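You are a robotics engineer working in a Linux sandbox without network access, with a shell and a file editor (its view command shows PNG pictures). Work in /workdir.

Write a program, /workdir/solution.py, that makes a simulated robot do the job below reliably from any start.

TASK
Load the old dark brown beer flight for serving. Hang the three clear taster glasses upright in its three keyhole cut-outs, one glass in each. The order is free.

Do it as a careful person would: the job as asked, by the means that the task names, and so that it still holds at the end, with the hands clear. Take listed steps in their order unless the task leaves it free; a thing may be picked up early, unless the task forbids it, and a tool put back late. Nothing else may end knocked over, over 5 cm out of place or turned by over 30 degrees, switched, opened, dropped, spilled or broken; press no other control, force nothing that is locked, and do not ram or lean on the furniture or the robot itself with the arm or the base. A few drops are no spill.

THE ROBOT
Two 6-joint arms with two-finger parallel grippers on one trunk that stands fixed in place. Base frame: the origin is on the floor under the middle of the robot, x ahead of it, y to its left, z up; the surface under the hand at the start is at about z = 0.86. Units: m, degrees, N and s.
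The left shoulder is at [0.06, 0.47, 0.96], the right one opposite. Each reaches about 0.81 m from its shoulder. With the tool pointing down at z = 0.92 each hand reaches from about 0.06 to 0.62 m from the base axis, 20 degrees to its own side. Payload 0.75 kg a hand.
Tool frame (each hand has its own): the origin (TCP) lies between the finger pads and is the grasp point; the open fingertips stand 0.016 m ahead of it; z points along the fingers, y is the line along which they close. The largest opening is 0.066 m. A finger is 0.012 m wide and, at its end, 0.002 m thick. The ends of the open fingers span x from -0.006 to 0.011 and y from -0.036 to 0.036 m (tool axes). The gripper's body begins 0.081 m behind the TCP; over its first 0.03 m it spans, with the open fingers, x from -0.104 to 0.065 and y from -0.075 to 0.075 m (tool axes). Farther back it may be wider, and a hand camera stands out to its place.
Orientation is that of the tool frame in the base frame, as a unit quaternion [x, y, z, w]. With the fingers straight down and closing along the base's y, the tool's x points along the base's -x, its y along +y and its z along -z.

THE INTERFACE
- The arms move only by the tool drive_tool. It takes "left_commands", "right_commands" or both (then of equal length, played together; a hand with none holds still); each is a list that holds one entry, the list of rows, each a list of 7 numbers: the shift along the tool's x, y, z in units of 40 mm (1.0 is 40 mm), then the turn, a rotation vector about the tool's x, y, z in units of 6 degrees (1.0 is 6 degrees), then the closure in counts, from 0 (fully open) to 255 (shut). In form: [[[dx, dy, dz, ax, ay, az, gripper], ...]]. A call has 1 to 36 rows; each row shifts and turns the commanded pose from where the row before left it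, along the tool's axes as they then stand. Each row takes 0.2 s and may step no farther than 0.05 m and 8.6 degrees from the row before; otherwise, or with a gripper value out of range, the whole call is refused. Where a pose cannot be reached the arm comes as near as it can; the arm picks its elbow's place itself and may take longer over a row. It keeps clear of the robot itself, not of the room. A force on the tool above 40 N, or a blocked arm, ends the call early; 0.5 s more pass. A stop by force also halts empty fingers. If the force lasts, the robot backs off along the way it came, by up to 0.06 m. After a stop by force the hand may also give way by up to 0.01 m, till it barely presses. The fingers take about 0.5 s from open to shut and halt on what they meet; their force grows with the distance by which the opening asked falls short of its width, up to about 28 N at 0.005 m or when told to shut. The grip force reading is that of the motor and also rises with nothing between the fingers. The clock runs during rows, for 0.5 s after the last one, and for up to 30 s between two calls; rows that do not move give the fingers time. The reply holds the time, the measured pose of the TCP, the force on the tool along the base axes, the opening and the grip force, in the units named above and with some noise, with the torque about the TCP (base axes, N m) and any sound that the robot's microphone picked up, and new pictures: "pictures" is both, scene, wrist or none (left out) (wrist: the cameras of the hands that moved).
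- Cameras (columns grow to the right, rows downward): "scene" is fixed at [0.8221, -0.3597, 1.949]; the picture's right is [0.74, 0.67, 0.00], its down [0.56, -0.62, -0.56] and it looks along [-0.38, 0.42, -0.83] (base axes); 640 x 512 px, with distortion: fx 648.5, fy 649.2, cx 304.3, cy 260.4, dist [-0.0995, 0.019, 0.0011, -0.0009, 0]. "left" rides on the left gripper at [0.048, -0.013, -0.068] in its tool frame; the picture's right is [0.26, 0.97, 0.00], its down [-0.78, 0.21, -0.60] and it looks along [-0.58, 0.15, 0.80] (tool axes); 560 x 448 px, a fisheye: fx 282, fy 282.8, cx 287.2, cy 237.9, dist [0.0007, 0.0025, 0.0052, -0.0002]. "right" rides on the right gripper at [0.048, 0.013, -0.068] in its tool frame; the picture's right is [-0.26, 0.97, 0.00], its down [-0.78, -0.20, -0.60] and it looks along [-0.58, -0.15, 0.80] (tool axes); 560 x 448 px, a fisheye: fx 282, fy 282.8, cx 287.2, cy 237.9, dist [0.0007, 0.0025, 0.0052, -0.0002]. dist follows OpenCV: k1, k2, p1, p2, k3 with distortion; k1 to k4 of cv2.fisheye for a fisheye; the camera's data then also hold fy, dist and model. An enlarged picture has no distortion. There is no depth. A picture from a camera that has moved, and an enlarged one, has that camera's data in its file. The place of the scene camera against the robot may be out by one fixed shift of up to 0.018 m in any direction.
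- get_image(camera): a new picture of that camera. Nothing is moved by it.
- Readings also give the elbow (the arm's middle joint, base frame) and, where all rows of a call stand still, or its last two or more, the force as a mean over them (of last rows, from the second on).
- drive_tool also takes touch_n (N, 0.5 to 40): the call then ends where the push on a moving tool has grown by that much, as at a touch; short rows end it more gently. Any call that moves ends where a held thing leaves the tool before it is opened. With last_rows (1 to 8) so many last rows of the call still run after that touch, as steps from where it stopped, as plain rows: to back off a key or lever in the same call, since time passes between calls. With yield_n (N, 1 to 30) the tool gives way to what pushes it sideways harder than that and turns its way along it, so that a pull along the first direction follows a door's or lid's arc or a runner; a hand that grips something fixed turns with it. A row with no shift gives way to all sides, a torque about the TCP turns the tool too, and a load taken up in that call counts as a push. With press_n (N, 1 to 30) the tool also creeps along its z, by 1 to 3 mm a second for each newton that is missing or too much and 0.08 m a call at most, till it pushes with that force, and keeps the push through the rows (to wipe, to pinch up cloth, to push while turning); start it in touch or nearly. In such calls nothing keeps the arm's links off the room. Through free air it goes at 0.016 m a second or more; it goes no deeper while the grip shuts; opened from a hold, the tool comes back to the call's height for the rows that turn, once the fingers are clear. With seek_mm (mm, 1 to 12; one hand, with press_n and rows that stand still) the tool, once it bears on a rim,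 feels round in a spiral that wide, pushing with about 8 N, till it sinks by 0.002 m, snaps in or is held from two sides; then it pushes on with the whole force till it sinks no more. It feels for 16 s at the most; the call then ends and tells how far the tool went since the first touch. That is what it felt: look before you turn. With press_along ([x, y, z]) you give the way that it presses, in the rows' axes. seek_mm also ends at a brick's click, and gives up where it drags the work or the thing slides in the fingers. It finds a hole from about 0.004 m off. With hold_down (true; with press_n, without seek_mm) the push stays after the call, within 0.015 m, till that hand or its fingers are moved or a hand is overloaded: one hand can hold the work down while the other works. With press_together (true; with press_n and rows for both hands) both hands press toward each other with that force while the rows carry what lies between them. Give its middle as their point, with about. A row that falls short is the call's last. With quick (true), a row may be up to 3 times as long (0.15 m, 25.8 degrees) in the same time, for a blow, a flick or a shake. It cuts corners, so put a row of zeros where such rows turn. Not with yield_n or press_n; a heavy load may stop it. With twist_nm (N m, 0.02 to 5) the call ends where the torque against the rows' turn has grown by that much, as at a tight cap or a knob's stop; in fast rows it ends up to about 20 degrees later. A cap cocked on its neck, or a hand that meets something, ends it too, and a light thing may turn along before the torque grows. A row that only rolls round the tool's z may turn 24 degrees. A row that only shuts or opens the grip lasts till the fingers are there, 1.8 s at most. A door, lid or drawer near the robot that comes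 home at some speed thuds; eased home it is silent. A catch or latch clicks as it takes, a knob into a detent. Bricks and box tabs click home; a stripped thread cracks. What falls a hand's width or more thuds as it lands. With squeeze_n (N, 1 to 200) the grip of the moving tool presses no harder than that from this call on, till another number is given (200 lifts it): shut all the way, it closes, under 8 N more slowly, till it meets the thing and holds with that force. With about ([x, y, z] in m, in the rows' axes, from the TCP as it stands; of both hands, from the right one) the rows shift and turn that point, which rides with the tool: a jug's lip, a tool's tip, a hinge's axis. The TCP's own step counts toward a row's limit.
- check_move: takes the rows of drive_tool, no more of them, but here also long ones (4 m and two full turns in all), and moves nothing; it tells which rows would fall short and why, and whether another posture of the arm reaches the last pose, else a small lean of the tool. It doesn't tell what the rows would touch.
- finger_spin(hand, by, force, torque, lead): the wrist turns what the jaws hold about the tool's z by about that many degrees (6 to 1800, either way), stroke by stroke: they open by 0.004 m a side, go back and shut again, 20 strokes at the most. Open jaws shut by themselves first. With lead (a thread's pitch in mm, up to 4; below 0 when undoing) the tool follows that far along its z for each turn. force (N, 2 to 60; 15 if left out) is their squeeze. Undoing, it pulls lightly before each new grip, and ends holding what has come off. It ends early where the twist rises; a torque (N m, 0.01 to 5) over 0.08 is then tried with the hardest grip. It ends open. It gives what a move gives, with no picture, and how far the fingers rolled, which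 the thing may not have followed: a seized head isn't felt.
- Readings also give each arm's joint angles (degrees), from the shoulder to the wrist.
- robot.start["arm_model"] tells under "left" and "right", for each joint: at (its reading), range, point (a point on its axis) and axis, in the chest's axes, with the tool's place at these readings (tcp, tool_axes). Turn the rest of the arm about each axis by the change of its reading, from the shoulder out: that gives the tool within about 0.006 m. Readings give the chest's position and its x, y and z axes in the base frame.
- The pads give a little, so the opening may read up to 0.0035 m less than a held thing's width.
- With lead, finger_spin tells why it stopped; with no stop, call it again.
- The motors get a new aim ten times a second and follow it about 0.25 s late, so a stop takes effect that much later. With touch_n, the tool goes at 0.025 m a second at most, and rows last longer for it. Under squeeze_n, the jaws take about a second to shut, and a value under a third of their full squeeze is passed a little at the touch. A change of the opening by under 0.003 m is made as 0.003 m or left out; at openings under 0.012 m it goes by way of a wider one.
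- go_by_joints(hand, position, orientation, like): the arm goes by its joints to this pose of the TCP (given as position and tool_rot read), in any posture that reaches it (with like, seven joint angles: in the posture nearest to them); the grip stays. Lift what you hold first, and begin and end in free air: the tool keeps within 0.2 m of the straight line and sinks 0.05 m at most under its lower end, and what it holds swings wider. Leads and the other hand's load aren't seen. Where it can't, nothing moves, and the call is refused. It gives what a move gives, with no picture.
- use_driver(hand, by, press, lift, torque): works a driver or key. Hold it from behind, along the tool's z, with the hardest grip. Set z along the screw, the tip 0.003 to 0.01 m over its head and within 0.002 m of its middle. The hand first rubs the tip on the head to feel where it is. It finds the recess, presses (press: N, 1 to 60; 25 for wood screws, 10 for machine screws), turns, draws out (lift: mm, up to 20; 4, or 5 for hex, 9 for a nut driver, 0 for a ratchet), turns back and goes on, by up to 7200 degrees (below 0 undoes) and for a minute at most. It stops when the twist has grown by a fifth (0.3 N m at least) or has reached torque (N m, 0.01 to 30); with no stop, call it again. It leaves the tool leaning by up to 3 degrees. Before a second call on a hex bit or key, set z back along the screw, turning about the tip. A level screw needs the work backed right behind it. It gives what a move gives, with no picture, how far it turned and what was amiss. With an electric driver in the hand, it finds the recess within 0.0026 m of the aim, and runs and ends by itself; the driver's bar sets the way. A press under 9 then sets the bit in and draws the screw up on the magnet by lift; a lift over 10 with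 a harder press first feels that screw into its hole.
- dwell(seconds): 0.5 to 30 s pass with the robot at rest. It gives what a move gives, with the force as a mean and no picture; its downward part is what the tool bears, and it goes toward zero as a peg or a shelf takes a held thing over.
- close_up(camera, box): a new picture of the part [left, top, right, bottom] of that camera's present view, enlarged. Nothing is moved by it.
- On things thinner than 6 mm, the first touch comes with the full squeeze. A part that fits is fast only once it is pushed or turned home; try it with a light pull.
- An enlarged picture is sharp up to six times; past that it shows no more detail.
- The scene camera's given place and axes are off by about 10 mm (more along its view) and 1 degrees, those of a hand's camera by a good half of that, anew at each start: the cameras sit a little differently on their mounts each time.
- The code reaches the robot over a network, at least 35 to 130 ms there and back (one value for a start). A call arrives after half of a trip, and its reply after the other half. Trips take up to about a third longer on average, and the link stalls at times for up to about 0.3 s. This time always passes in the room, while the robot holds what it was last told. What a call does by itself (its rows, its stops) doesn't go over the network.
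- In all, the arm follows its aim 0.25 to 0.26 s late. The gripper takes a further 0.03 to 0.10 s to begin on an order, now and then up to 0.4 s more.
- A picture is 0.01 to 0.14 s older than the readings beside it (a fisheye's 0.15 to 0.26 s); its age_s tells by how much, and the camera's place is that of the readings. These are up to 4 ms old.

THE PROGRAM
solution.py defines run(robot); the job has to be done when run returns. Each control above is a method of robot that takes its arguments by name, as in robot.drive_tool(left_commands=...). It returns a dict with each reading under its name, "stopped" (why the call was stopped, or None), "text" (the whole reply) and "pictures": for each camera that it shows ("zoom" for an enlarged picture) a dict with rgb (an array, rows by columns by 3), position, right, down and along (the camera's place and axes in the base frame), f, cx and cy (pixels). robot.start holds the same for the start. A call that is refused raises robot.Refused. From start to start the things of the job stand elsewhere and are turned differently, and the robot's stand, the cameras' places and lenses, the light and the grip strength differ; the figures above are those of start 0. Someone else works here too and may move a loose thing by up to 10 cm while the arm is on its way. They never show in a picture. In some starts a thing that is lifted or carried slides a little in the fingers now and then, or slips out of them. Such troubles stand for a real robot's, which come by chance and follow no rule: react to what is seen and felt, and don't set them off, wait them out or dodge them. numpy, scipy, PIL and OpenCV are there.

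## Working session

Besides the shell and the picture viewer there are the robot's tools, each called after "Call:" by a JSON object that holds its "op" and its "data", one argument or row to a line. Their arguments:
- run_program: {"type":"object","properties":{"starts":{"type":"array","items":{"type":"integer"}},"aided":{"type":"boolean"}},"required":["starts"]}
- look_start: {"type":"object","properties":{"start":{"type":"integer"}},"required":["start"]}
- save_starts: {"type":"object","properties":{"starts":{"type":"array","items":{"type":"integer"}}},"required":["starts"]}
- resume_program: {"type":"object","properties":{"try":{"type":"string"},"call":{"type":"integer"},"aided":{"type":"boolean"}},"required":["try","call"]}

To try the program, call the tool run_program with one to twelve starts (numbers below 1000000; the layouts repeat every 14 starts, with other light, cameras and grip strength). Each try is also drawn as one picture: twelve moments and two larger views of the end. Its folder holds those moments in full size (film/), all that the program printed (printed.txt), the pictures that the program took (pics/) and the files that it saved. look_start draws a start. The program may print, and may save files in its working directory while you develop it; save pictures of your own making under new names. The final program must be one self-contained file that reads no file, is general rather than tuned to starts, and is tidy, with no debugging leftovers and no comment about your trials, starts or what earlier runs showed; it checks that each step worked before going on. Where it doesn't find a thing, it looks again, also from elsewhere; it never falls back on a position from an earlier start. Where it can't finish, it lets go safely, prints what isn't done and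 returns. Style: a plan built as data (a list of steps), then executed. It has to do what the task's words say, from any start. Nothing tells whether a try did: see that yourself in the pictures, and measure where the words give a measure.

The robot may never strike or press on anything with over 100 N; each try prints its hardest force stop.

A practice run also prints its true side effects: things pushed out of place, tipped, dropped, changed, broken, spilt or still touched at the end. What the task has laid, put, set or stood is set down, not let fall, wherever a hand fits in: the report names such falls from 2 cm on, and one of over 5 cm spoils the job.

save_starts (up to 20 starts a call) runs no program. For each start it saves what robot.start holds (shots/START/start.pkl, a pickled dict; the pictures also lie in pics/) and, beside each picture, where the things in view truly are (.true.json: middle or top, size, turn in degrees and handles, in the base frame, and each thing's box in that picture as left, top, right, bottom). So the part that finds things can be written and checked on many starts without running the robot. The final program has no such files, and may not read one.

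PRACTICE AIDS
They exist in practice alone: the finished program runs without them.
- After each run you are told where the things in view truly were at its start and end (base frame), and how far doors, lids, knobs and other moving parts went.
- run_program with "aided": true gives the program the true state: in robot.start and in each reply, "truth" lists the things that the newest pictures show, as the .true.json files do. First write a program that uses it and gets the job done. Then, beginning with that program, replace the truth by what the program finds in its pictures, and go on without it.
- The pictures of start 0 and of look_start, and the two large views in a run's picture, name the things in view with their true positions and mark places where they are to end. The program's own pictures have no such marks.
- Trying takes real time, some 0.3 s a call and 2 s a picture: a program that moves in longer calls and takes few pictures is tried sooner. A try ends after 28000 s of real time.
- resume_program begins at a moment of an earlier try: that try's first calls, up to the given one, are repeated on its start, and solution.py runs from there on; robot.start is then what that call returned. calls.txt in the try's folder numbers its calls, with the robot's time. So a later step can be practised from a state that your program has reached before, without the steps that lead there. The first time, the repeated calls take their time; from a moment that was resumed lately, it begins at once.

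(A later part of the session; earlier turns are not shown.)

```bash
cd /workdir && sed -n 1,420p solution.py
```

```text
"""Hang the three taster glasses in the keyholes of the old dark beer flight.

The scene camera finds the flight and the glasses. From that a list of steps is planned: which arm
takes which glass to which keyhole, and from where. Each glass is gripped from the side under its
rim and lowered into its keyhole, both guided by the hand's camera. At the end each hung glass is
looked at, and seated anew if it leans.

A step that fails its check raises Setback. The hands are then cleared, with a held glass stood on
the bench, and the rest is planned from a fresh look. A glass that has fallen over is stood up first.

A pose is a pair (position, rotation matrix) in the base frame.
"""
import contextlib
import functools
import itertools
from collections import namedtuple

import cv2
import numpy as np
from scipy.spatial.transform import Rotation as Rot

rad = np.radians
UP = np.array([0.0, 0.0, 1.0])
LEVEL = np.eye(3)

BENCH = 0.86
BOARD = BENCH + 0.109       # top of the flight
SEAT = -0.0605              # foot of a hung glass, from the top of the flight
GRIP = 0.080                # TCP over the foot of a held glass
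WAIST = 0.060               # the same for a glass that is picked up from its side
SHY = 0.003                 # TCP short of its axis, so that the open fingers have room round it
CARRY = BENCH + 0.225       # TCP height at which a held glass clears the standing ones
REACH = 0.597               # shoulder to wrist, a little short of a straight elbow
STRAIGHT = rad(46)          # with less bend in the elbow, friction may read as a force of 40 N
HOME = 0.27, 10, 70         # distance, inward bearing and pitch of the hand's pose close before its shoulder
SQUEEZE = 20                # grip force, N
UPRIGHT = rad(6.0)          # a hung glass that leans more is seated anew
ROUNDS = 15                 # plans that are tried before giving up

# action names a method of Job; place is a point or a keyhole's number; roll and draw are for a fallen glass.
Step = namedtuple('Step', 'action arm place heading pitch roll draw', defaults=(None,) * 6)
Fit = namedtuple('Fit', 'score p R')


class Setback(Exception):
    """A step did not go as planned."""


# ---------------------------------------------------------------------------------- geometry

def norm(v):
    return np.sqrt((v * v).sum(-1))


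def unit(v):
    return v / (norm(v)[..., None] + 1e-9)


def ring(angle):
    return np.stack([np.cos(angle), np.sin(angle), 0 * angle], -1)


def turn(vector):
    return Rot.from_rotvec(vector).as_matrix()


def between(a, b):
    """The rotation vector that takes direction a to direction b."""
    axis = np.cross(a, b)
    return unit(axis) * np.arctan2(norm(axis), a @ b)


def azimuth(v):
    return np.arctan2(v[..., 1], v[..., 0])


def lean(R):
    return norm(between(R[:, 2], UP))


def lies(R):
    return lean(R) > rad(45)


def centre(glass):
    return glass.p + 0.05 * glass.R[:, 2]


def tool_axes(heading, pitch):
    """Fingers along the heading, pitched down, closing level, with the camera below them."""
    z = np.cos(pitch)[..., None] * ring(heading) - np.sin(pitch)[..., None] * UP
    y = np.broadcast_to(ring(heading + np.pi / 2), z.shape)
    return np.stack([np.cross(y, z), y, z], -1)


def stance(point, heading, pitch, back=0.0, z=None):
    """The tool pose that faces a point from some way back, at its height or at z."""
    p = point - np.asarray(back)[..., None] * ring(heading)
    if z is not None:
        p[..., 2] = z
    return p, tool_axes(heading, pitch)


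def on_side(heading):
    """The axes of a fallen glass with its rim toward the heading."""
    return turn(heading * UP) @ turn([0, np.arccos(Glass.TAPER), 0])


# ------------------------------------------------------------------------------------ vision

class View:
    """A picture with its camera. Glass is bright and old wood dark in green; fine lines are bright in grain."""

    def __init__(self, picture, shift):
        self.picture, self.fisheye = picture, picture.get('model') == 'fisheye'
        self.eye = picture['position'] + shift
        self.axes = Rot.from_matrix(np.array([picture[k] for k in ('right', 'down', 'along')]).T).as_matrix()
        self.size = np.array(picture['rgb'].shape[1::-1])
        red, green, blue = np.moveaxis(picture['rgb'].astype(np.float32), -1, 0)
        light = (red + green + blue) / 3 + 25
        grain = abs(cv2.Laplacian(cv2.GaussianBlur(np.log(light), (0, 0), 0.6), cv2.CV_32F))
        self.layers = {'green': (green - (red + blue) / 2) / light, 'light': np.log(light),
                       'grain': np.log(cv2.GaussianBlur(grain, (0, 0), 1) + 0.01)}

    def project(self, q):
        c = self.picture
        k = [float(v) for v in c.get('dist', np.zeros(5))]
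        x, y, z = np.moveaxis(q, -1, 0)
        if self.fisheye:
            r = np.hypot(x, y) + 1e-9
            t = np.arctan2(r, z)
            s = t * t
            gain = t / r * (1 + s * (k[0] + s * (k[1] + s * (k[2] + s * k[3]))))
            x, y = x * gain, y * gain
        else:
            x, y = x / np.maximum(z, 0.01), y / np.maximum(z, 0.01)
            s = x * x + y * y
            gain = 1 + s * (k[0] + s * (k[1] + s * k[4]))
            x, y = (x * gain + 2 * k[2] * x * y + k[3] * (s + 2 * x * x),
                    y * gain + 2 * k[3] * x * y + k[2] * (s + 2 * y * y))
        return x * c['f'] + c['cx'], y * c.get('fy', c['f']) + c['cy']

    def pixels(self, points):
        return np.stack(self.project((points - self.eye) @ self.axes), -1)

    def score(self, shape, p, R, gap):
        """For each pose, how well the shape's outline parts bright from dark, gap pixels each way."""
        eye = ((self.eye - p)[:, None] @ R).astype(np.float32)
        to_camera = (R.transpose(0, 2, 1) @ self.axes).astype(np.float32)
        votes = []
        for layer, contrast, *probes in shape.probes(eye, gap / self.picture['f']):
            if (layer, gap) not in self.layers:
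                self.layers[layer, gap] = cv2.GaussianBlur(self.layers[layer], (0, 0), 0.6 * gap)
            bright, dark = (cv2.remap(self.layers[layer, gap], *self.project(np.float32(x - eye) @ to_camera),
                                      cv2.INTER_LINEAR, borderValue=np.nan) for x in probes)
            votes.append(np.tanh((bright - dark) / contrast))
        return np.nan_to_num(np.concatenate(votes, 1)).mean(1)

    def doubt(self, p, shift, sway=0.0, slide=0.0, spin=0.0):
        """Standard errors of a pose at p: the camera shifts and sways, the thing slides and spins."""
        rows = [np.r_[np.cross(e, p - self.eye), e] * rad(sway) for e in np.eye(3)]
        own = np.r_[np.hypot(shift, slide), np.hypot(shift, slide), shift, 0, 0, rad(spin)]
        return np.linalg.qr(np.r_[rows, np.diag(own)])[1]

    def fit(self, shape, p, R, doubt, gap=2, taken=()):
        """The best pose near (p, R) and off the taken places, from several runs of differential evolution."""
        rng, fits = np.random.default_rng(0), []
        for spread, coarse in ((1, 1.5), (2, 1.5), (2, 1.5), (2, 2.5)):
            x = rng.normal(size=(2000, len(doubt)))
            for blur in np.repeat(np.geomspace(coarse * gap, gap, 3), 8).tolist():
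                twist = spread * x @ doubt
                ps, Rs = p + twist[:, :3], turn(twist[:, 3:]) @ R
                score = self.score(shape, ps, Rs, blur) - sum(norm((ps - other)[:, :2]) < 0.03 for other in taken)
                order = np.argsort(0.004 * (x * x).sum(1) - score)[:36]
                a, b, c = x[rng.choice(order, size=(3, 280))]
                x = np.r_[x[order], a + 0.6 * (b - c) + 0.005 * rng.normal(size=a.shape)]
            fits.append(Fit(score[order[0]], ps[order[0]], Rs[order[0]]))
        return max(fits, key=lambda fit: fit.score)

    def swivel(self, rotation, about):
        self.eye, self.axes = about + rotation @ (self.eye - about), rotation @ self.axes

    def in_line(self, a, b):
        """Whether two points cover each other in this picture, to within the radius of a glass."""
        return norm(np.cross(unit(a - self.eye), b - self.eye)) < 0.028

    def scan(self, shape, z, step, yaws, count, attitude=LEVEL):
        """The most promising poses of a shape anywhere on a level plane."""
        x, y = np.mgrid[0.18:0.85:step, -0.6:0.6:step].reshape(2, -1)
        p = np.c_[x, y, np.full(len(x), z)]
        pixels = self.pixels(p)
        p, Rs = p[((pixels > 0) & (pixels < self.size)).all(1)], turn(np.outer(yaws, UP)) @ attitude
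        gap = max(2, round(0.8 * step * self.picture['f'] / np.percentile(norm(p - self.eye), 20)))
        parts = np.array_split(p, len(p) // 1000 + 1)
        score = np.block([[self.score(shape, part, R[None], gap) for part in parts] for R in Rs])
        for _ in range(count):
            yaw, best = np.unravel_index(score.argmax(), score.shape)
            yield p[best], Rs[yaw]
            score[:, norm(p - p[best]) < 0.05] = -1


def across(points, tangent, outward, eye):
    """The direction in which an outline is left, as seen from the eye."""
    normal = unit(np.cross(tangent, points - eye))
    return normal * np.sign((normal * outward).sum(-1, keepdims=True))


class Glass:
    """A tapered glass with its origin at its foot. It shows its rim, its wall and its thick base."""
    RADIUS, HEIGHT = 0.033, 0.105
    RIM, RIM_Z, BEAD = 0.0319, 0.1038, 0.002
    INSIDE, OUTSIDE, TAPER = 0.019, 0.021, 0.118
    BASE, BASE_Z = 0.0199, 0.0081

    def graze(self, eye, radius):
        return np.arccos(np.clip((radius + self.TAPER * eye[..., 2]) / norm(eye[..., :2]), -1, 1))

    def wall(self, eye, radius, heights):
        """Points up both sides of the wall as the eye sees it, and the way out from them."""
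        up, height = np.float32(UP), np.float32(np.tile(heights, 2))[:, None]
        side = ring(azimuth(eye) + self.graze(eye, radius) * np.repeat(np.float32([-1, 1]), len(heights)))
        wall = (radius + self.TAPER * height) * side + height * up
        return wall, across(wall, self.TAPER * side + up, side, eye)

    def probes(self, eye, gap):
        up = np.float32(UP)
        angle = np.linspace(0, 2 * np.pi, 20, endpoint=False, dtype=np.float32)
        out = ring(azimuth(eye) + angle)
        along = np.cross(up, out)
        rim = self.RIM * out + self.RIM_Z * up
        off_rim = across(rim, along, out, eye)
        wall, off_wall = self.wall(eye, self.INSIDE, np.linspace(0.015, 0.095, 8))
        far = np.float32(np.cos(angle) < np.cos(self.graze(eye, self.INSIDE)))[..., None]
        base = self.BASE * out + self.BASE_Z * far * up
        off_base = across(base, along, out, eye)
        d = gap * norm(eye - 0.05 * up)[..., None]
        yield ('green', 0.015, np.concatenate([rim, rim, wall - d * off_wall, base - d * off_base], 1),
               np.concatenate([rim + (d + self.BEAD) * off_rim, rim - (d + self.BEAD) * off_rim,
                               wall + d * off_wall, base + d * off_base], 1))


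class NearGlass(Glass):
    """From close by, the outside of the wall also shows as a fine line."""

    def probes(self, eye, gap):
        yield from super().probes(eye, gap)
        wall, off = self.wall(eye, self.OUTSIDE, np.linspace(0.008, 0.09, 12))
        off = 2 * gap * norm(wall - eye)[..., None] * off
        yield 'grain', 0.6, np.concatenate([wall, wall], 1), np.concatenate([wall + off, wall - off], 1)


class Flight:
    """The board with its origin on top of the middle keyhole and its slots open toward -x."""
    FRONT, BACK, HALF, THICK, FILLET = -0.049, 0.111, 0.150, 0.020, 0.003
    HOLES, HOLE, SLOT, NECK = (0.09, 0.0, -0.09), 0.029, 0.025, -0.017
    BOLTS, HEAD = ((-0.027, -0.133), (-0.025, 0.135), (0.091, 0.133), (0.089, -0.125)), 0.0105

    def __init__(self):
        cuts = [self.HALF] + [y + s * self.SLOT for y in self.HOLES for s in (1, -1)] + [-self.HALF]
        edges = [((self.BACK, -self.HALF), (self.BACK, self.HALF), (1, 0), 12)]
        edges += [((self.FRONT, a), (self.FRONT, b), (-1, 0), 4) for a, b in zip(cuts[::2], cuts[1::2])]
        for s in (1, -1):
            edges += [((self.FRONT, s * self.HALF), (self.BACK, s * self.HALF), (0, s), 10)]
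            edges += [((self.FRONT, y + s * self.SLOT), (self.NECK, y + s * self.SLOT), (0, -s), 3) for y in self.HOLES]
        outline = [([*p, 0], [*out, 0]) for a, b, out, n in edges for p in np.linspace(a, b, 2 * n + 1)[1::2]]
        outline += [(self.HOLE * o + (0, y, 0), -o) for y in self.HOLES for o in ring(rad(np.linspace(-100, 100, 8)))]
        heads = [(self.HEAD * o + (*bolt, 0.001), o) for bolt in self.BOLTS for o in ring(np.arange(6) * np.pi / 3)]
        self.outline, self.out = np.float32(outline).transpose(1, 0, 2)
        self.heads, self.head_out = np.float32(heads).transpose(1, 0, 2)

    def probes(self, eye, gap):
        up = np.float32(UP)
        facing = np.float32(((eye - self.outline) * self.out).sum(-1, keepdims=True) > 0)
        edge = self.outline - self.FILLET * (self.out + up) - facing * (self.THICK - 2 * self.FILLET) * up
        off_edge = across(edge, np.cross(up, self.out), self.out, eye)
        off_head = across(self.heads, np.cross(up, self.head_out), self.head_out, eye)
        d = gap * norm(edge - eye)[..., None]
        e = np.minimum(gap * norm(self.heads - eye)[..., None], 0.004)
        yield ('green', 0.03, np.concatenate([edge + (self.FILLET + d) * off_edge, self.heads - e * off_head], 1),
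               np.concatenate([edge + (self.FILLET - d) * off_edge, self.heads + e * off_head], 1))


class Fingers:
    """The outline of the open fingertips in the tool frame."""
    CORNERS = np.array([[14.3, 44.8, -10], [9.0, 33.3, 16.5], [-1.1, 32.9, 15.7], [-11.7, 35.7, -15]]) / 1000

    def __init__(self):
        edges = [(s, a * (1, s, 1), b * (1, s, 1), n) for s in (1, -1)
                 for a, b, n in zip(self.CORNERS, self.CORNERS[1:], (8, 5, 8))]
        outline = [(p, s * unit(a - b)) for s, a, b, n in edges for p in np.linspace(a, b, 2 * n + 1)[1::2]]
        self.outline, self.along = np.float32(outline).transpose(1, 0, 2)

    def probes(self, eye, gap):
        off = gap * np.cross(self.along, self.outline - eye)
        off *= (gap * norm(self.outline - eye) / norm(off))[..., None]
        yield 'light', 0.5, self.outline + off, self.outline - off


GLASS, NEAR_GLASS, FLIGHT, FINGERS = Glass(), NearGlass(), Flight(), Fingers()
# How a hung glass may lie: it shifts a little, and rocks about the top of the board.
IN_KEYHOLE = np.r_[0.0025 * np.eye(6)[:3], [rad(3.5) * np.r_[np.cross(e, SEAT * UP), e] for e in LEVEL[:2]]]


# -------------------------------------------------------------------------------------- arms

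class Arm:
    """One arm. Its joints trail their command by friction, so paths are sent with that lag added."""

    def __init__(self, job, side):
        self.job, self.side = job, side
        self.inward = -1 if side == 'left' else 1
        model = job.state['arm_model'][side]
        shoulder, elbow, wrist = np.array(model['point'])[1::2]
        self.shoulder = shoulder + job.state['chest position']
        self.upper, self.fore, self.hand = norm(np.array([elbow - shoulder, wrist - elbow, model['tcp'] - wrist]))
        self.aim = None                     # the commanded joint angles, once they are known
        self.closure = 0
        self.extra_lag = np.zeros((2, 6))
        self.mount = np.zeros(3)            # true less given place of the camera, in tool axes
        self.twist = LEVEL                  # turns the hand from how it is read to how it truly lies
        self.load = None                    # foot and axis of the held glass, in the tool frame
        self.stooped = None                 # while it reaches for a fallen glass, the pose it came down from
        self.bench = BENCH                  # height of the bench as this hand last saw it

    def pose(self):
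        position, rotation = (self.job.state[self.side + reading] for reading in ('_position', '_tool_rot'))
        return np.array(position), self.twist @ Rot.from_quat(rotation).as_matrix()

    def glass(self):
        """Foot and axis of the held glass."""
        p, R = self.pose()
        return p + R @ self.load[0], R @ self.load[1]

    def view(self):
        picture = self.job.robot.get_image(camera=self.side)['pictures'][self.side]
        p, R = self.pose()
        view = View(picture, self.twist.T @ R @ self.mount)
        view.swivel(self.twist, p)
        return view

    def correct(self, view, fit, rotation):
        """Put this much of how a thing seems turned down to the hand's reading. Returns the fit without it."""
        p = self.pose()[0]
        self.twist = rotation @ self.twist
        view.swivel(rotation, p)
        return Fit(fit.score, p + rotation @ (fit.p - p), rotation @ fit.R)

    def bearing(self, p):
        return azimuth(p - self.shoulder)

    def wrist(self, pose):
        return pose[0] - self.hand * pose[1][..., 2] @ self.twist - self.shoulder

    def joints(self, pose):
        """Bearing and rise of the upper arm, bend of the elbow and the three wrist angles."""
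        w = self.wrist(pose)
        cosine = (norm(w) ** 2 - self.upper ** 2 - self.fore ** 2) / (2 * self.upper * self.fore)
        bend = np.arccos(np.clip(cosine, -1, 1))
        rise = (np.arctan2(w[..., 2], norm(w[..., :2]))
                + np.arctan2(self.fore * np.sin(bend), self.upper + self.fore * np.cos(bend)))
        M = np.swapaxes(tool_axes(azimuth(w), bend - rise), -1, -2) @ self.twist.T @ pose[1]
        return np.stack([azimuth(w), rise, bend, azimuth(M[..., 2]), np.arccos(np.clip(M[..., 2, 2], -1, 1)),
                         np.arctan2(M[..., 2, 1], -M[..., 2, 0])], -1)

    def place(self, q):
        """The pose that is read at these joint angles."""
        fore = tool_axes(q[0], q[2] - q[1])
        R = fore @ Rot.from_euler('ZYZ', q[3:]).as_matrix()
        elbow = self.shoulder + self.upper * tool_axes(q[0], -q[1])[:, 2]
        return elbow + self.fore * fore[:, 2] + self.hand * R[:, 2], R

    def lag(self, q):
        """How far each joint trails when it goes up and when it goes down."""
        lever = self.upper * np.cos(q[1]) + self.fore * np.cos(q[2] - q[1])
        load = 0.3 * (self.load is not None)
        return rad([[0.15, 5.2 * lever + load, 0.1, 0.3, 0.2, 0.2],
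                    [-0.15, load - 0.1, -0.85, -0.3, -0.3, -0.2]]) + self.extra_lag

    def send(self, path, **options):
        """Command these joint angles, one a row. Returns whether the arm could take them all."""
        for part in (path[i:i + 36] for i in range(0, len(path), 36)):
            poses = [self.place(q) for q in [self.aim] + part]
            rows = [[*(p1 - p) @ R / 0.04, *Rot.from_matrix(R.T @ R1).as_rotvec(degrees=True) / 6, self.closure]
                    for (p, R), (p1, R1) in zip(poses, poses[1:])]
            reply = self.job.command('drive_tool', **{self.side + '_commands': [np.array(rows).tolist()]}, **options)
            self.aim = None if reply['stopped'] or 'out of reach' in reply['text'] else part[-1]
            if reply['stopped']:
                raise Setback(f"the {self.side} arm was stopped: {reply['stopped']}")
            if self.aim is None:
                return False
        return True

    def leap(self, pose):
        """Go by the joints. This also tells what the commanded pose is."""
        self.job.command('go_by_joints', hand=self.side, position=pose[0].tolist(),
                         orientation=Rot.from_matrix(self.twist.T @ pose[1]).as_quat().tolist(),
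                         like=self.job.state[self.side + '_joint angles'])
        self.aim = self.joints(pose)

    def follow(self, path, step=0.025, learn=3):
        """Drive through the joint angles, in rows no longer than step. The first few joints learn from the miss."""
        if self.aim is None:
            self.leap(self.pose())
        here = self.joints(self.pose())
        lag, way, rows = self.aim - here, np.zeros(6), []
        for a, b in zip([here] + path, path):
            (p, R), (p1, R1) = self.place(a), self.place(b)
            count = max(norm(p1 - p) / step, Rot.from_matrix(R.T @ R1).magnitude() / 0.09, abs(b - a).max() / 0.14,
                        abs(b - a)[2] / 0.035 * (b[2] < STRAIGHT))
            moving = abs(b - a) > rad(0.03)
            way = np.where(moving, np.sign(b - a), way)
            before, lag = lag, np.where(moving, np.where(b > a, *self.lag(b)), lag)
            if abs(lag - before).max() > rad(0.4):
                rows.append(a + before + 0.85 * (lag - before))
            rows += list(np.linspace(a, b, int(count) + 2)[1:] + lag)
        taken = self.send(rows + rows[-1:])
        if norm(self.pose()[0] - self.place(path[-1])[0]) > 0.025:
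            self.aim = None
            raise Setback(f'the {self.side} arm fell short')
        if taken:
```

```bash
cd /workdir && sed -n 420,800p solution.py
```

```text
        if taken:
            surprise = rows[-1] - self.joints(self.pose()) - self.lag(path[-1])
            went = np.array([way > 0, way < 0]) & (np.arange(6) < learn)
            self.extra_lag = np.clip(self.extra_lag + 0.7 * went * surprise, -rad(0.7), rad(0.7))

    def move(self, *goals, step=0.025, within=None, free=3):
        """Straight lines through the goals; then, if asked, settle to within so much of the last.

        free tells how many joints, from the shoulder out, are sure to meet no resistance.
        """
        path, (p, R) = [], self.pose()
        for p1, R1 in goals:
            if norm(self.wrist((p1, R1))) > REACH + 0.006:
                raise Setback(f'the {self.side} arm cannot reach that far')
            start, end = turn(-self.bearing(p) * UP) @ R, turn(-self.bearing(p1) * UP) @ R1
            spin = Rot.from_matrix(start.T @ end).as_rotvec()
            for t in np.linspace(0, 1, int(max(1.1 * norm(p1 - p) / step, norm(spin) / 0.07)) + 2)[1:]:
                point = p + t * (p1 - p)
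                path.append(self.joints((point, turn(self.bearing(point) * UP) @ start @ turn(t * spin))))
            p, R = p1, R1
        self.follow(path, step, free)
        for _ in range(5 if within else 0):
            q, miss = self.joints(self.pose()), p - self.pose()[0]
            if norm(miss * (1, 1, 0.5)) < within or (free < 3 and norm(miss) > 0.008):
                break
            slope = np.array([self.place(q + 1e-4 * e)[0] - self.place(q)[0] for e in np.eye(6)[:3]]) / 1e-4
            change = np.linalg.solve(slope.T, miss)
            change[abs(change) * norm(slope * (1, 1, 0.5)) < 0.55 * within] = 0
            self.follow([q + np.r_[change, 0, 0, 0]], step, free)

    def flex(self):
        """Bend a nearly straight elbow. It takes turns with the shoulder, so that their friction does not add up."""
        q = self.joints(self.pose())
        if q[2] < STRAIGHT:
            self.follow([q + rad([0, 9, -0.2, 0, 0, 0])], 0.012, 0)
            self.follow([q + rad([0, 8.8, 13, 0, 0, 0])], 0.012, 0)

    def carry_to(self, goal):
        """A long move at height. Where the wrist would pass its singularity, the hand dips over it."""
        here = self.pose()
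        if self.joints(here)[3] * self.joints(goal)[3] < 0:
            middle = (here[0] + goal[0]) / 2
            self.move(stance(middle, self.bearing(middle), rad(50)))
        self.move(goal)

    def jaws(self, closure):
        if self.aim is None:
            self.leap(self.pose())
        self.closure = closure
        self.send([self.aim] * 4, squeeze_n=SQUEEZE)
        return self.job.state[self.side + '_width']

    def facing(self, point, heading, pitch, back, z=None):
        """A stance, pitched less where the arm would not reach it otherwise."""
        poses = [stance(point, heading, pitch - flatter, back, z) for flatter in rad(np.arange(0, 40, 2))]
        return next((pose for pose in poses if norm(self.wrist(pose)) < REACH), poses[0])

    def post(self, distance, inward, pitch, heading=None):
        """A pose high over the bench, given from the shoulder."""
        bearing = self.inward * rad(inward)
        return stance(self.shoulder + distance * ring(bearing), bearing if heading is None else heading,
                      rad(pitch), z=BENCH + 0.24)

    def travel(self, goal):
        """A long move with empty fingers. To or from the rest, it leads close past the shoulder."""
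        resting = any(self.inward * self.bearing(p) < -rad(60) for p, _ in (self.pose(), goal))
        self.move(*[self.post(*HOME)] * resting, goal, step=0.035)

    def stoop(self, step):
        """The poses that lead down to a fallen glass, all facing it: from high up and drawn back to astride it."""
        backs = np.array([0.16, 0.1, 0.05, 0.035, SHY + 0.012 * abs(step.roll)])
        p, R = stance(np.zeros(3), step.roll, step.pitch, backs)
        drawn = np.outer([1, 0.4, 0, 0, 0], step.draw * ring(self.bearing(step.place)))
        axes = on_side(step.heading)
        return [(step.place + off - by, turn(between(off, off - by)) @ axes @ R) for off, by in zip(p @ axes.T, drawn)]

    def straighten(self):
        """Take a stooped hand back the way it came."""
        p, R = self.pose()
        if p[2] < BENCH + 0.15:
            self.move((p + max(BENCH + 0.075 - p[2], 0.005) * UP, R), self.stooped, step=0.012)
        self.follow([self.joints(self.post(*HOME))])
        self.stooped = None

    def park(self):
        """Rest out to the side, where the arm hides nothing from the scene camera."""
        rest = self.post(0.27, -80, 70)
        if norm(self.pose()[0] - rest[0]) > 0.03:
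            self.travel(rest)


# ---------------------------------------------------------------------------------- planning

class Planner:
    """Chooses arms, order, headings and pitch so that the hand reaches and touches nothing else."""
    SWINGS = rad(np.arange(-87, 88, 6))
    PITCHES = (30, 25, 20, 15)
    # The hand as balls in the tool frame: centre and radius.
    BALLS = np.array([(x, s * y, z, r) for s in (1, -1) for x, y, z, r in (
        (4, 35, 11, 5), (3, 37, -8, 7), (8, 41, -28, 9), (15, 45, -55, 11), (18, 60, -96, 17), (-15, 60, -96, 17),
        (18, 30, -96, 17), (46, 12, -85, 22), (-82, 0, -113, 30), (0, 0, -130, 40), (0, 0, -180, 40))]) / 1000
    # Room to keep out of, as boxes in the flight's frame: the board, the work light to its left and
    # the other flight to its right.
    BOXES = np.array([[(FLIGHT.FRONT, -FLIGHT.HALF, -1), (FLIGHT.BACK, FLIGHT.HALF, 0.004)],
                      [(-0.1, 0.285, 0.155), (1, 1, 1)], [(-0.055, -1, -1), (1, -0.345, 0.016)]])

    def __init__(self, job):
        self.job = job
        self.glasses = [tuple(p) for p in job.standing]
        self.feet = {*self.glasses, *(tuple(job.seat(hole)) for hole in job.filled)}
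        self.feet = self.feet.union(*(self.outline(*glass) for glass in job.fallen))
        self.holes = [i for i in range(3) if i not in job.filled]
        self.access = functools.cache(self.access)

    def clearance(self, pose, feet, hung=False):
        """The least gap between the hand and the glasses or boxes. A hung glass has the fingers just over the board."""
        balls = pose[0][:, None] + self.BALLS[:, :3] @ pose[1].transpose(0, 2, 1)
        gaps = [np.stack([norm(balls[..., :2] - foot[:2]) - GLASS.RADIUS, balls[..., 2] - foot[2] - GLASS.HEIGHT], -1)
                for foot in feet]
        local = (balls - self.job.flight[0]) @ self.job.flight[1] + np.outer(hung * (self.BALLS[:, 2] > -0.06), UP)
        gaps += [np.maximum(low - local, local - high) for low, high in self.BOXES]
        return np.min([norm(np.maximum(gap, 0)) - self.BALLS[:, 3] for gap in gaps], (0, 2))

    def access(self, arm, pitch, foot, feet):
        """Cost and heading of the best way to a glass at foot, with other glasses at feet."""
        foot, pitch, job = np.array(foot), rad(pitch), self.job
        heading = arm.bearing(foot) + self.SWINGS
        hung = foot[2] > BENCH + 0.02
        grip = foot + GRIP * UP
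        if hung:
            low = [stance(grip, heading, pitch, back) for back in (0, 0.02, 0.04)]
            high = [stance(grip, heading, pitch, z=BOARD + GRIP + 0.012),
                    stance(grip - 0.12 * job.flight[1][:, 0], heading, pitch, z=CARRY)]
        else:
            gate = job.gate(foot, heading)
            low = [stance(grip, heading, pitch, t * gate) for t in np.linspace(0, 1, 5)]
            high = [stance(grip, heading, pitch, gate, z) for z in (BENCH + 0.15, CARRY)]
        clear = np.min([self.clearance(pose, np.array(feet), hung) for pose in low], 0)
        stretch = np.array([norm(arm.wrist(pose)) for pose in low + high])
        q = np.degrees([arm.joints(pose) for pose in low + high])
        crook = q[..., 4].min(0)
        wanted, square = (0.02, 0.3) if hung else (0.04, np.clip(job.depth(foot) / 0.1 + 0.8, 0, 1.5))
        cost = ((4 * np.maximum(1 - clear / wanted, 0)) ** 2
                + (np.maximum(stretch.max(0) - 0.56, 0) / 0.009) ** 2
                + (np.maximum(22 - crook, 0) / 4) ** 2
                + (self.SWINGS / rad(25)) ** 2 + 0.3 * (self.SWINGS * arm.inward > 0)
                + square * ((heading - azimuth(job.flight[1][:, 0])) / rad(12)) ** 2)
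        for failed in job.failures:
            if failed.arm is arm and norm(failed.place - foot) < 0.03:
                cost += 3 + 4 * np.exp(-((heading - failed.heading) / rad(12)) ** 2)
        able = ((clear > 0.002) & (stretch.max(0) < REACH) & (stretch.min(0) > 0.15)
                & (crook > 11) & (q[..., 4].max(0) < 100)
                & (abs(q[..., [3, 5]]).max((0, 2)) < 160) & (np.ptp(q[..., 3], axis=0) < 170))
        cost = np.where(able, cost, np.inf)
        return cost.min(), heading[cost.argmin()]

    def transfer(self, source, target, feet, hole=None):
        """The cheapest way for one arm to take a glass to a keyhole or to a place on the bench."""
        options = []
        for arm, pitch in itertools.product(self.job.arms, self.PITCHES):
            (first, take), (second, give) = (self.access(arm, pitch, foot, feet) for foot in (source, target))
            action, place = ('stand', np.array(target)) if hole is None else ('hang', hole)
            steps = [Step('fetch', arm, np.array(source), take, rad(pitch)),
                     Step(action, arm, place, give, rad(pitch)), Step('park', arm)]
            options.append((first + second + (30 - pitch) / 3, steps))
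        return min(options, key=lambda option: option[0])

    def free_spots(self, feet):
        p, R = self.job.flight
        spots = [p + R @ (x, y, BENCH - BOARD) for x in (-0.15, -0.2) for y in np.arange(-0.24, 0.19, 0.06)]
        return [tuple(spot) for spot in spots if all(norm(spot - foot) > 0.11 for foot in feet)]

    def deliver(self, glass, hole, feet):
        """One glass into one keyhole: at one go, or else by way of a free spot on the bench."""
        seat = tuple(self.job.seat(hole))
        options = [self.transfer(glass, seat, feet, hole)]
        for spot in self.free_spots(feet) if options[0][0] > 25 else []:
            (first, bring), (second, hang) = self.transfer(glass, spot, feet), self.transfer(spot, seat, feet, hole)
            options.append((first + second + 25, bring + hang))
        return min(options, key=lambda option: option[0])

    def outline(self, waist, heading):
        """Feet of upright glasses, sunk into the bench, that take up the room of a fallen one."""
        return {tuple(waist + t * ring(heading) - 0.065 * UP) for t in (-0.04, 0, 0.03)}

    def stooping(self, step, feet):
        """The cost of one way down to a fallen glass."""
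        arm = step.arm
        down = tuple(map(np.array, zip(*arm.stoop(step))))
        stretch, q = norm(arm.wrist(down)).max(), arm.joints(down)
        failures = [failed for failed in self.job.failures
                    if failed[:2] == step[:2] and norm(failed.place - step.place) < 0.03]
        if (stretch > REACH or q[:, 4].min() < rad(15) or q[:, 4].max() > rad(120) or len(failures) > 2
                or abs(q[:, [3, 5]]).max() > rad(168) or np.ptp(q[:, 5]) > rad(90)):
            return np.inf
        swing = tuple(map(np.array, zip(*map(arm.place, np.linspace(arm.joints(arm.post(*HOME)), q[0], 10)))))
        clear = min(self.clearance(down, np.array(feet)).min(), self.clearance(swing, np.array(feet)).min() - 0.02)
        if clear < 0.004:
            return np.inf
        return ((5 * max(1 - clear / 0.04, 0)) ** 2 + (max(stretch - 0.555, 0) / 0.01) ** 2 + (step.roll / rad(8)) ** 2
                + (step.draw / 0.045) ** 2 + 10 * sum(abs(failed.roll - step.roll) < rad(9) for failed in failures))

    def righting(self, waist, heading):
        """The cheapest way to pick up a fallen glass and stand it on a free spot."""
        feet, options = tuple(sorted(self.feet - self.outline(waist, heading))), [(np.inf, [])]
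        rolls, draws = rad(np.arange(-24, 25, 6)), np.linspace(0, 0.12, 5)
        for arm, pitch, roll, draw in itertools.product(self.job.arms, (20, 30, 40), rolls, draws):
            first = Step('pick_up', arm, waist, heading, rad(pitch), roll, draw)
            cost = self.stooping(first, feet)
            for spot in self.free_spots(feet) if cost < np.inf else []:
                more, give = self.access(arm, pitch, spot, feet)
                second = Step('stand', arm, np.array(spot), give, rad(pitch))
                options.append((cost + more, [first, second, Step('park', arm)]))
        return min(options, key=lambda option: option[0])

    def checks(self):
        """The steps that look at each glass once all three hang."""
        seats = [tuple(self.job.seat(hole)) for hole in range(3)]
        ways = [self.transfer(seat, seat, tuple(sorted(set(seats) - {seat})), hole)[1]
                for hole, seat in enumerate(seats)]
        return [step for _, hang, park in ways for step in (hang._replace(action='check'), park)]

    def plan(self):
        """The steps that right a fallen glass, or else hang as many as can be hung and check them if that is all."""
        if not self.holes:
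            return self.checks()
        for total, steps in itertools.starmap(self.righting, self.job.fallen):
            if total < np.inf:
                return steps
        for count in range(min(len(self.glasses), len(self.holes)), 0, -1):
            options = []
            for glasses, holes in itertools.product(itertools.permutations(self.glasses, count),
                                                    itertools.permutations(self.holes, count)):
                feet = set(self.feet)
                total, steps = 0, []
                for glass, hole in zip(glasses, holes):
                    feet.remove(glass)
                    cost, more = self.deliver(glass, hole, tuple(sorted(feet)))
                    total, steps = total + cost, steps + more + [Step('confirm')]
                    feet.add(tuple(self.job.seat(hole)))
                options.append((total, steps))
            total, steps = min(options, key=lambda option: option[0])
            if total < np.inf:
                return steps + (self.checks() if count == len(self.holes) else [])
        return []


# --------------------------------------------------------------------------------------- job

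class Job:
    def __init__(self, robot):
        self.robot, self.state = robot, robot.start
        self.arms = [Arm(self, side) for side in ('left', 'right')]
        self.scene_shift = None     # true less given place of the scene camera
        self.flight = None
        self.standing = []          # feet of the glasses on the bench
        self.fallen = []            # waist and heading of those that lie on their side
        self.filled = set()         # keyholes with a glass
        self.unsure = {0, 1, 2}     # keyholes where a missing glass may hang
        self.failures = []          # steps that went wrong, to be done another way next time

    def command(self, control, **arguments):
        try:
            self.state = getattr(self.robot, control)(**arguments)
        except self.robot.Refused as refusal:
            raise Setback(f'{control} was refused: {refusal}')
        return self.state

    def seat(self, hole, flight=None, z=SEAT):
        p, R = flight or self.flight
        return p + R @ (0, FLIGHT.HOLES[hole], z)

    def depth(self, p):
        """How far a point lies behind the flight's front edge."""
        return (p - self.flight[0]) @ self.flight[1][:, 0] - FLIGHT.FRONT

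    def gate(self, foot, heading):
        """How far before a glass the hand comes down. Among the things at the back it stays low."""
        slope = np.maximum(ring(heading) @ self.flight[1][:, 0], 0.5)
        return np.maximum(0.075, (self.depth(foot) + 0.14) / slope)

    def note_flight(self, fit):
        self.flight = np.r_[fit.p[:2], BOARD], turn(azimuth(fit.R[:, 0]) * UP)

    # Looking

    def scene(self, round_point=None, view=None):
        """A scene picture, or a close-up round a point of the given one."""
        shift = np.zeros(3) if self.scene_shift is None else self.scene_shift
        if round_point is None:
            return View(self.robot.get_image(camera='scene')['pictures']['scene'], shift)
        half = np.array([1.25, 1]) * 0.09 * view.picture['f'] / norm(round_point - view.eye)
        middle = np.clip(view.pixels(round_point), half, view.size - half)
        box = np.r_[middle - half, middle + half].round().astype(int).tolist()
        return View(self.robot.close_up(camera='scene', box=box)['pictures']['zoom'], shift)

    def views(self):
        """The scene picture first, then pictures from the hands at other places."""
        yield self.scene()
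        for arm in self.arms:
            for post in ((0.34, 30, 70), (0.42, 65, 70)):
                arm.travel(arm.post(*post, heading=0.0))
                view = arm.view()
                if self.flight:
                    with contextlib.suppress(Setback):
                        self.see_flight(arm, view, self.flight, 0.015, 0.25)
                arm.park()
                yield view

    def find_flight(self, view):
        fits = [view.fit(FLIGHT, p, R, view.doubt(p, 0.006, 0.4, 0.004, 2.5))
                for p, R in view.scan(FLIGHT, BOARD, 0.012, rad(np.arange(-40, 41, 10)), 3)]
        best = max(fits, key=lambda fit: fit.score)
        return best if best.score > 0.5 else None

    def judge(self, view, fits):
        """Choose between the readings of one glass: from afar, one that stands and one that lies can look alike."""
        def sharpen(fit):
            p = np.r_[fit.p[:2], BENCH + GLASS.OUTSIDE * lies(fit.R)]
            return close.fit(GLASS, p, fit.R if lies(fit.R) else LEVEL, close.doubt(p, 0.006, 0.35, 0, 2), 3)

        def trust(fit):
            failed = [step.place for step in self.failures if step.action == ('pick_up' if lies(fit.R) else 'fetch')]
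            return fit.score - 0.06 * sum(norm((place - centre(fit))[:2]) < 0.04 for place in failed)

        if not view.fisheye:
            close = self.scene(centre(fits[0]), view)
            fits = map(sharpen, fits)
        return max(fits, key=trust)

    def find_glasses(self, view, found):
        """Add the loose glasses in this view, standing or fallen, to those already found."""
        def known(fit):
            return any(norm((centre(fit) - other)[:2]) < 0.045 or view.in_line(centre(fit), other)
                       for other in [*map(centre, found), *(self.seat(hole, z=SEAT + 0.05) for hole in self.filled)])

        places = [*view.scan(GLASS, BENCH, 0.005, [0.0], 8),
                  *view.scan(GLASS, BENCH + GLASS.OUTSIDE, 0.008, rad(np.arange(0, 360, 10)), 8, on_side(0.0))]
        fits = [view.fit(GLASS, p, R, view.doubt(p, 0.006, 0.35, 0.002, 4)) for p, R in places
                if not known(Fit(0, p, R))]
        fits.sort(key=lambda fit: -fit.score)
        for first in fits:
            if len(found) + len(self.filled) >= 3 or known(first) or first.score < 0.28:
                continue
            rivals = [fit for fit in fits if lies(fit.R) != lies(first.R) and view.in_line(centre(fit), centre(first))]
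            fit = self.judge(view, [first] + rivals[:1])
            if fit.score > 0.46 and abs(fit.p[2] - BENCH) < 0.025 + 0.02 * lies(fit.R) and not known(fit):
                found.append(fit)

    def hangs(self, view, hole):
        """Whether a close-up of this scene picture shows a glass in the keyhole."""
        seat = self.seat(hole)
        fit = self.scene(seat + 0.06 * UP, view).fit(GLASS, seat, LEVEL, IN_KEYHOLE, 3)
        return fit.score > 0.47 and norm(fit.p - SEAT * fit.R[:, 2] - self.seat(hole, z=0)) < 0.025

    def survey(self):
        """Find the flight, the glasses that hang in it and those that are still to be hung."""
        flight, found = None, []
        for view in self.views():
            if not flight:
                flight = self.find_flight(view)
                if flight:
                    self.note_flight(flight)
            self.find_glasses(view, found)
            for hole in self.unsure - self.filled if flight and not view.fisheye else ():
                if len(found) + len(self.filled) < 3 and self.hangs(view, hole):
                    self.filled.add(hole)
            if flight and len(found) + len(self.filled) >= 3:
                break
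        if not flight:
            raise Setback('the old flight was not found')
        self.standing = [np.r_[p[:2], BENCH] for _, p, R in found if not lies(R)]
        self.fallen = [(np.r_[(p + WAIST * R[:, 2])[:2], BENCH + 0.028], azimuth(R[:, 2]))
                       for _, p, R in found if lies(R)]

    def calibrate(self):
        """Place each hand's camera by its fingertips, and the scene camera by the hands' view of the flight."""
        for arm in self.arms:
            arm.leap(arm.post(*HOME))
            arm.park()
        rough, shifts = self.find_flight(self.scene()), []
```

```bash
cd /workdir && sed -n 800,1114p solution.py
```

```text
        rough, shifts = self.find_flight(self.scene()), []
        if rough:
            self.note_flight(rough)
        for arm in self.arms:
            for post in ((0.41, 58, 88), (0.47, 55, 88), (0.45, 70, 80)):
                arm.travel(arm.post(*post, heading=rad(10) * arm.inward))
                p, R = arm.pose()
                tips = arm.view().fit(FINGERS, p, R, 0.005 * np.eye(6)[:3], 1.5)
                if tips.score > 0.65:
                    arm.mount = arm.mount + (p - tips.p) @ R
                    break
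            else:
                raise Setback(f'the {arm.side} camera does not show its fingertips')
            if rough:
                with contextlib.suppress(Setback):
                    seen, _ = self.see_flight(arm, arm.view(), self.flight, 0.02, 0.25)
                    shifts.append(np.r_[seen[:2], BOARD] - rough.p)
            arm.park()
        self.scene_shift = np.mean(shifts, 0) if shifts else np.zeros(3)

    def see_glass(self, arm, foot, R, slide, limit):
        """Where the hand sees a glass. One that stands is upright, which tells how the hand is tilted."""
        view = arm.view()
        stands = foot[2] < BENCH + 0.025 and not lies(R)
        R = LEVEL if stands else R
        others = [other for other in self.standing if norm((other - foot)[:2]) > 0.05]
        fit = view.fit(NEAR_GLASS, foot, R, view.doubt(foot, 0.004, 2.5, slide, 400 * slide), taken=others)
        tilt = between(fit.R[:, 2], R[:, 2])
        if fit.score < 0.32 or norm((fit.p - foot)[:2]) > limit or norm(tilt) > rad(15 if stands else 25):
            raise Setback('the glass is not where it was')
        return arm.correct(view, fit, turn(0.5 * stands * tilt))

    def see_load(self, arm):
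        """Measure how the glass lies in the fingers. Returns the picture."""
        view, (p, R), (foot, axis) = arm.view(), arm.pose(), arm.glass()
        pivots = [np.r_[np.cross(e, foot - p), e] * rad(angle) for e, angle in zip(R.T, (2.5, 6, 2.5))]
        fit = view.fit(NEAR_GLASS, foot, turn(between(UP, axis)), np.r_[pivots, 0.004 * np.eye(6)[:3]])
        seen = np.array([fit.p - p, fit.R[:, 2]]) @ R
        gripped = arm.closure and self.state[arm.side + '_width'] > 0.04
        if fit.score > 0.25 and norm(np.cross(*seen)) < 0.025:
            same = norm(seen[0] - arm.load[0]) < 0.003 and norm(seen[1] - arm.load[1]) < 0.05
            arm.load = (seen + arm.load) / 2 if same else seen
        elif not gripped:
            arm.load = None
            raise Setback('the glass is no longer in the fingers')
        return view

    def check_load(self, arm, pitch):
        """Make sure that the glass is still held well. Returns the picture."""
        view = self.see_load(arm)
        foot, axis = arm.load
        if abs(GRIP + 0.002 + foot @ axis) > 0.012 or norm(between(tool_axes(0.0, pitch) @ axis, UP)) > rad(13):
            raise Setback('the glass has slid in the fingers')
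        return view

    def see_flight(self, arm, view, flight, slide, need):
        """Where the hand sees the flight. It is level and its angle is known, which tells how the hand is turned."""
        p, R = flight
        fit = view.fit(FLIGHT, p, R, view.doubt(p, slide / 2, 180 * slide, slide, 50 * slide))
        if fit.score > need:
            fit = arm.correct(view, fit, R @ fit.R.T)
        if fit.score <= need or norm(fit.p - p) > 0.03 + 3 * slide:
            raise Setback('the flight is not where it was')
        return fit.p, R

    # Steps

    def perform(self, steps):
        for step in steps:
            try:
                getattr(self, step.action)(step)
            except Setback:
                if step.heading is not None:
                    place = self.seat(step.place) if np.isscalar(step.place) else step.place
                    self.failures.append(step._replace(place=place))
                raise

    def confirm(self, step):
        before = [self.flight[0]] + self.standing
        self.survey()
        after = [self.flight[0]] + self.standing
        if len(before) != len(after) or any(min(norm(p - np.array(before))) > 0.025 for p in after):
            raise Setback('something has been moved')

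    def park(self, step):
        step.arm.park()

    def grip(self, arm, fit, aim):
        """Bring the fingers round a glass, to the pose that aim gives for where it is seen, and close them."""
        for tries in range(4):
            if norm((aim(fit)[0] - arm.pose()[0]) * (1, 1, 0.6)) < 0.002:
                break
            arm.move(aim(fit), step=0.005, within=0.001 if tries else None)
            fit = self.see_glass(arm, fit.p, fit.R, 0.0, 0.015)
        p, R = arm.pose()
        arm.load = np.array([fit.p - p, fit.R[:, 2]]) @ R
        if not 0.045 < arm.jaws(255) < 0.0655:
            raise Setback('the fingers did not close on the glass')
        self.see_load(arm)

    def take(self, step, fit, stages):
        """Close in on an upright glass, with a look at each stage, and grip it."""
        arm = step.arm
        for back, height, slope in stages:
            arm.move(arm.facing(fit.p + height * fit.R[:, 2], step.heading, slope, back), step=0.012,
                     within=0.001 if back < 0.04 else 0.004)
            fit = self.see_glass(arm, fit.p, fit.R, 0.002, 0.025)
        self.grip(arm, fit, lambda fit: stance(fit.p + GRIP * fit.R[:, 2], step.heading, step.pitch, SHY))

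    def pick_up(self, step):
        """Grip a fallen glass from above, lift it, and turn the hand back into its usual posture."""
        def way(fit):
            return arm.stoop(step._replace(place=fit.p + WAIST * fit.R[:, 2], heading=azimuth(fit.R[:, 2])))

        arm, R = step.arm, on_side(step.heading)
        arm.travel(arm.post(*HOME))
        arm.stooped = arm.stoop(step)[0]
        arm.follow([arm.joints(arm.stooped)])
        fit = self.see_glass(arm, step.place - WAIST * R[:, 2], R, 0.012, 0.05)
        for stage in (1, 2, 3):
            arm.move(way(fit)[stage], step=0.012, within=0.002)
            fit = self.see_glass(arm, fit.p, fit.R, 0.003, 0.025)
        self.grip(arm, fit, lambda fit: way(fit)[-1])
        arm.straighten()
        self.see_load(arm)

    def fetch(self, step):
        arm, foot, heading, pitch = step[1:5]
        gate = self.gate(foot, heading)
        arm.travel(arm.facing(foot, heading, rad(58), gate, BENCH + 0.2))
        fit = self.see_glass(arm, foot, LEVEL, 0.012, 0.045)
        stages = [(gate, 0.16, rad(48)), (gate, 0.13, pitch + rad(5)), (gate, 0.1, pitch), (gate - 0.01, GRIP, pitch)]
        self.take(step, fit, stages + [(back, GRIP, pitch) for back in (0.11, 0.065, 0.03) if back < gate - 0.025])
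        self.standing = [other for other in self.standing if norm(other - foot) > 0.04]
        p, arm.bench = arm.pose()[0], arm.glass()[0][2]
        for back, z in ((0, p[2] + 0.012), (gate - 0.075, p[2] + 0.025), (gate, CARRY)):
            arm.move(arm.facing(p, heading, pitch, back, z), step=0.015 if z == CARRY else 0.008)
            self.check_load(arm, pitch)

    def holding(self, step, foot):
        """The tool pose that has the held glass upright with its foot at this point."""
        arm = step.arm
        for flatter in rad(np.arange(0, 7, 0.5)):
            R = tool_axes(step.heading, step.pitch)
            R = turn(between(R @ arm.load[1], UP)) @ R @ turn([0, -flatter, 0])
            pose = foot - R @ arm.load[0], R
            if norm(arm.wrist(pose)) < REACH:
                break
        return pose

    def over(self, step, flight, back, z):
        """The tool pose that has the foot of the glass this far before its keyhole and over the board."""
        return self.holding(step, self.seat(step.place, flight, z) - back * flight[1][:, 0])

    def off_seat(self, step, flight):
        return step.arm.glass()[0] - self.seat(step.place, flight)

    def hang(self, step):
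        arm, flight = step.arm, self.flight
        arm.carry_to(self.over(step, flight, 0.14, CARRY - GRIP - BOARD))
        self.check_load(arm, step.pitch)
        fit = self.find_flight(self.scene())
        if fit and norm((fit.p - flight[0])[:2]) > 0.02:
            self.note_flight(fit)
            raise Setback('the flight has been moved')
        for back, z, slide in ((0.12, 0.02, 0.01), (0.085, 0.016, 0.003)):
            arm.move(self.over(step, flight, back, z), step=0.012, within=0.004)
            flight = self.see_flight(arm, self.check_load(arm, step.pitch), flight, slide, 0.15)
        arm.move(self.over(step, flight, 0.02, 0.013), step=0.01)
        for _ in range(3):
            arm.move(self.over(step, flight, 0, 0.008), step=0.006, within=0.001)
            flight = self.see_flight(arm, self.check_load(arm, step.pitch), flight, 0.0012, 0.05)
            if norm(self.off_seat(step, flight)[:2]) < 0.002:
                break
        self.lower(step, flight)

    def lower(self, step, flight):
        """Lower the glass in its keyhole until it, or the fingertips, all but touch; then let go."""
        arm = step.arm
        self.unsure.add(step.place)
        self.filled.discard(step.place)
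        arm.move(self.over(step, flight, 0, -0.03), step=0.006, within=0.0015, free=0)
        for _ in range(3):
            self.see_load(arm)
            z, foot = max(SEAT + 0.002, 0.019 + arm.load[0] @ arm.load[1]), self.off_seat(step, flight)[2] + SEAT
            if not z + 0.003 < foot < -0.02:
                break
            arm.move(self.over(step, flight, 0, z), step=0.004, free=0)
        miss = self.off_seat(step, flight)
        if miss[2] > 0.016 or norm(miss[:2]) > 0.012:
            raise Setback('the glass did not go down into its keyhole')
        self.filled.add(step.place)
        self.let_go(arm)

    def check(self, step):
        """Look at a hung glass from above. If it leans, take it again and seat it anew."""
        arm, hole, heading, pitch = step[1:5]
        for last in (False, False, True):
            arm.travel(arm.facing(self.seat(hole), heading, rad(52), 0.17, CARRY))
            view = arm.view()
            flight = self.see_flight(arm, view, self.flight, 0.012, 0.3)
            seat = self.seat(hole, flight)
            fit = view.fit(NEAR_GLASS, seat, flight[1], IN_KEYHOLE)
            if fit.score < 0.38:
                self.filled.discard(hole)
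                self.unsure.discard(hole)
                raise Setback('the glass is not seen in its keyhole')
            if lean(fit.R) < UPRIGHT or last:
                break
            self.take(step, fit, [(0.1, GRIP + 0.03, pitch), (0.06, GRIP + 0.008, pitch), (0.03, GRIP + 0.002, pitch)])
            foot, axis = arm.glass()
            self.lower(step, (flight[0] + foot - SEAT * axis - self.seat(hole, flight, 0), flight[1]))

    def stand(self, step):
        """Lower the held glass onto the bench until the hand no longer sinks; then let go."""
        arm = step.arm
        spot = np.r_[step.place[:2], arm.bench]
        if arm.glass()[0][2] > BENCH + 0.05:
            arm.carry_to(self.holding(step, spot + (CARRY - GRIP - BENCH) * UP))
            for height in (0.06, 0.025):
                self.see_load(arm)
                arm.move(self.holding(step, spot + height * UP), step=0.012)
        self.see_load(arm)
        z = np.inf
        for height in np.arange(0.014, -0.03, -0.007):
            arm.move(self.holding(step, spot + height * UP), step=0.004, free=0)
            before, z = z, arm.pose()[0][2]
            if before - z < 0.003:
                break
        arm.move(self.holding(step, spot + (height + 0.007) * UP), step=0.004, free=0)
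        self.let_go(arm)
        self.standing.append(step.place)

    def let_go(self, arm):
        """Open, centre the fingers on a narrow part of the glass, draw them out, and rise."""
        arm.jaws(0)
        self.see_load(arm)
        (p, R), (foot, axis) = arm.pose(), arm.glass()
        height, back = (p - foot) @ axis, -ring(azimuth(R[:, 2]))
        middle = foot + (GRIP if height > GRIP + 0.004 else height) * axis
        middle += (p - middle) @ back * back
        if norm(middle - p) > 0.001:
            arm.move((middle, R), step=0.004, within=0.001, free=1)
        arm.move((middle + 0.006 * back, R), step=0.003, within=0.0015, free=1)
        arm.move((middle + 0.015 * back + 0.001 * UP, R), (middle + 0.045 * back + 0.004 * UP, R), step=0.005, free=0)
        self.see_glass(arm, foot, turn(between(UP, axis)), 0.004, 0.025)
        arm.load = None
        self.rise(arm)

    def rise(self, arm):
        p, R = arm.pose()
        heading = azimuth(R[:, 2])
        out = p - (self.gate(p, heading) - 0.075) * ring(heading)
        top = np.r_[(out - 0.03 * ring(heading))[:2], CARRY]
        if p[2] < BOARD:
            arm.move((out, R), (top, R), step=0.015)
        elif p[2] < CARRY - 0.02:
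            arm.move((np.r_[(p - 0.06 * ring(heading))[:2], CARRY], R), step=0.015)

    def put_down(self, arm):
        """Stand the held glass on the bench: right below if it is still low, or else on a free spot."""
        (p, R), (foot, _) = arm.pose(), arm.glass()
        if foot[2] < BENCH + 0.03:
            return self.stand(Step('stand', arm, np.r_[foot[:2], BENCH], azimuth(R[:, 2]), rad(30)))
        arm.move((p + max(BOARD + 0.03 - foot[2], 0) * UP, R), step=0.01)
        arm.flex()
        p, R = arm.pose()
        arm.move((p - max(self.depth(arm.glass()[0]) + 0.09, 0) * self.flight[1][:, 0], R), step=0.015)
        planner = Planner(self)
        feet = tuple(sorted(planner.feet))
        _, heading, spot = min((*planner.access(arm, 30, spot, feet), spot) for spot in planner.free_spots(feet))
        self.stand(Step('stand', arm, np.array(spot), heading, rad(30)))

    def clear_hands(self):
        """After a setback: stand a held glass on the bench, and take both arms out of the way."""
        for arm in self.arms:
            if arm.load is not None:
                self.see_load(arm)
            elif arm.closure:
                arm.jaws(0)
            if arm.stooped:
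                arm.straighten()
            if arm.closure:
                self.put_down(arm)
            elif arm.load is not None:
                self.let_go(arm)
            elif self.flight:
                self.rise(arm)
            arm.park()


def run(robot):
    job, stuck = Job(robot), 0
    for attempt in range(ROUNDS + 3):
        try:
            if job.scene_shift is None:
                job.calibrate()
            job.clear_hands()
            if attempt >= ROUNDS or stuck == 3:
                break
            job.survey()
            steps = Planner(job).plan()
            stuck = 0 if steps else stuck + 1
            if not steps:
                raise Setback('no glass was found that an arm can bring to a free keyhole')
            job.perform(steps)
            if len(job.filled) == 3:
                print('Done: a glass hangs in each of the three keyholes.')
                return
        except Setback as setback:
            print(f'Looking again, because {setback}.')
    if len(job.filled) < 3:
        print(f'Not done: {3 - len(job.filled)} of the three keyholes got no glass.')
    else:
        print('Not done: all three glasses hang, but they could not all be checked.')
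```

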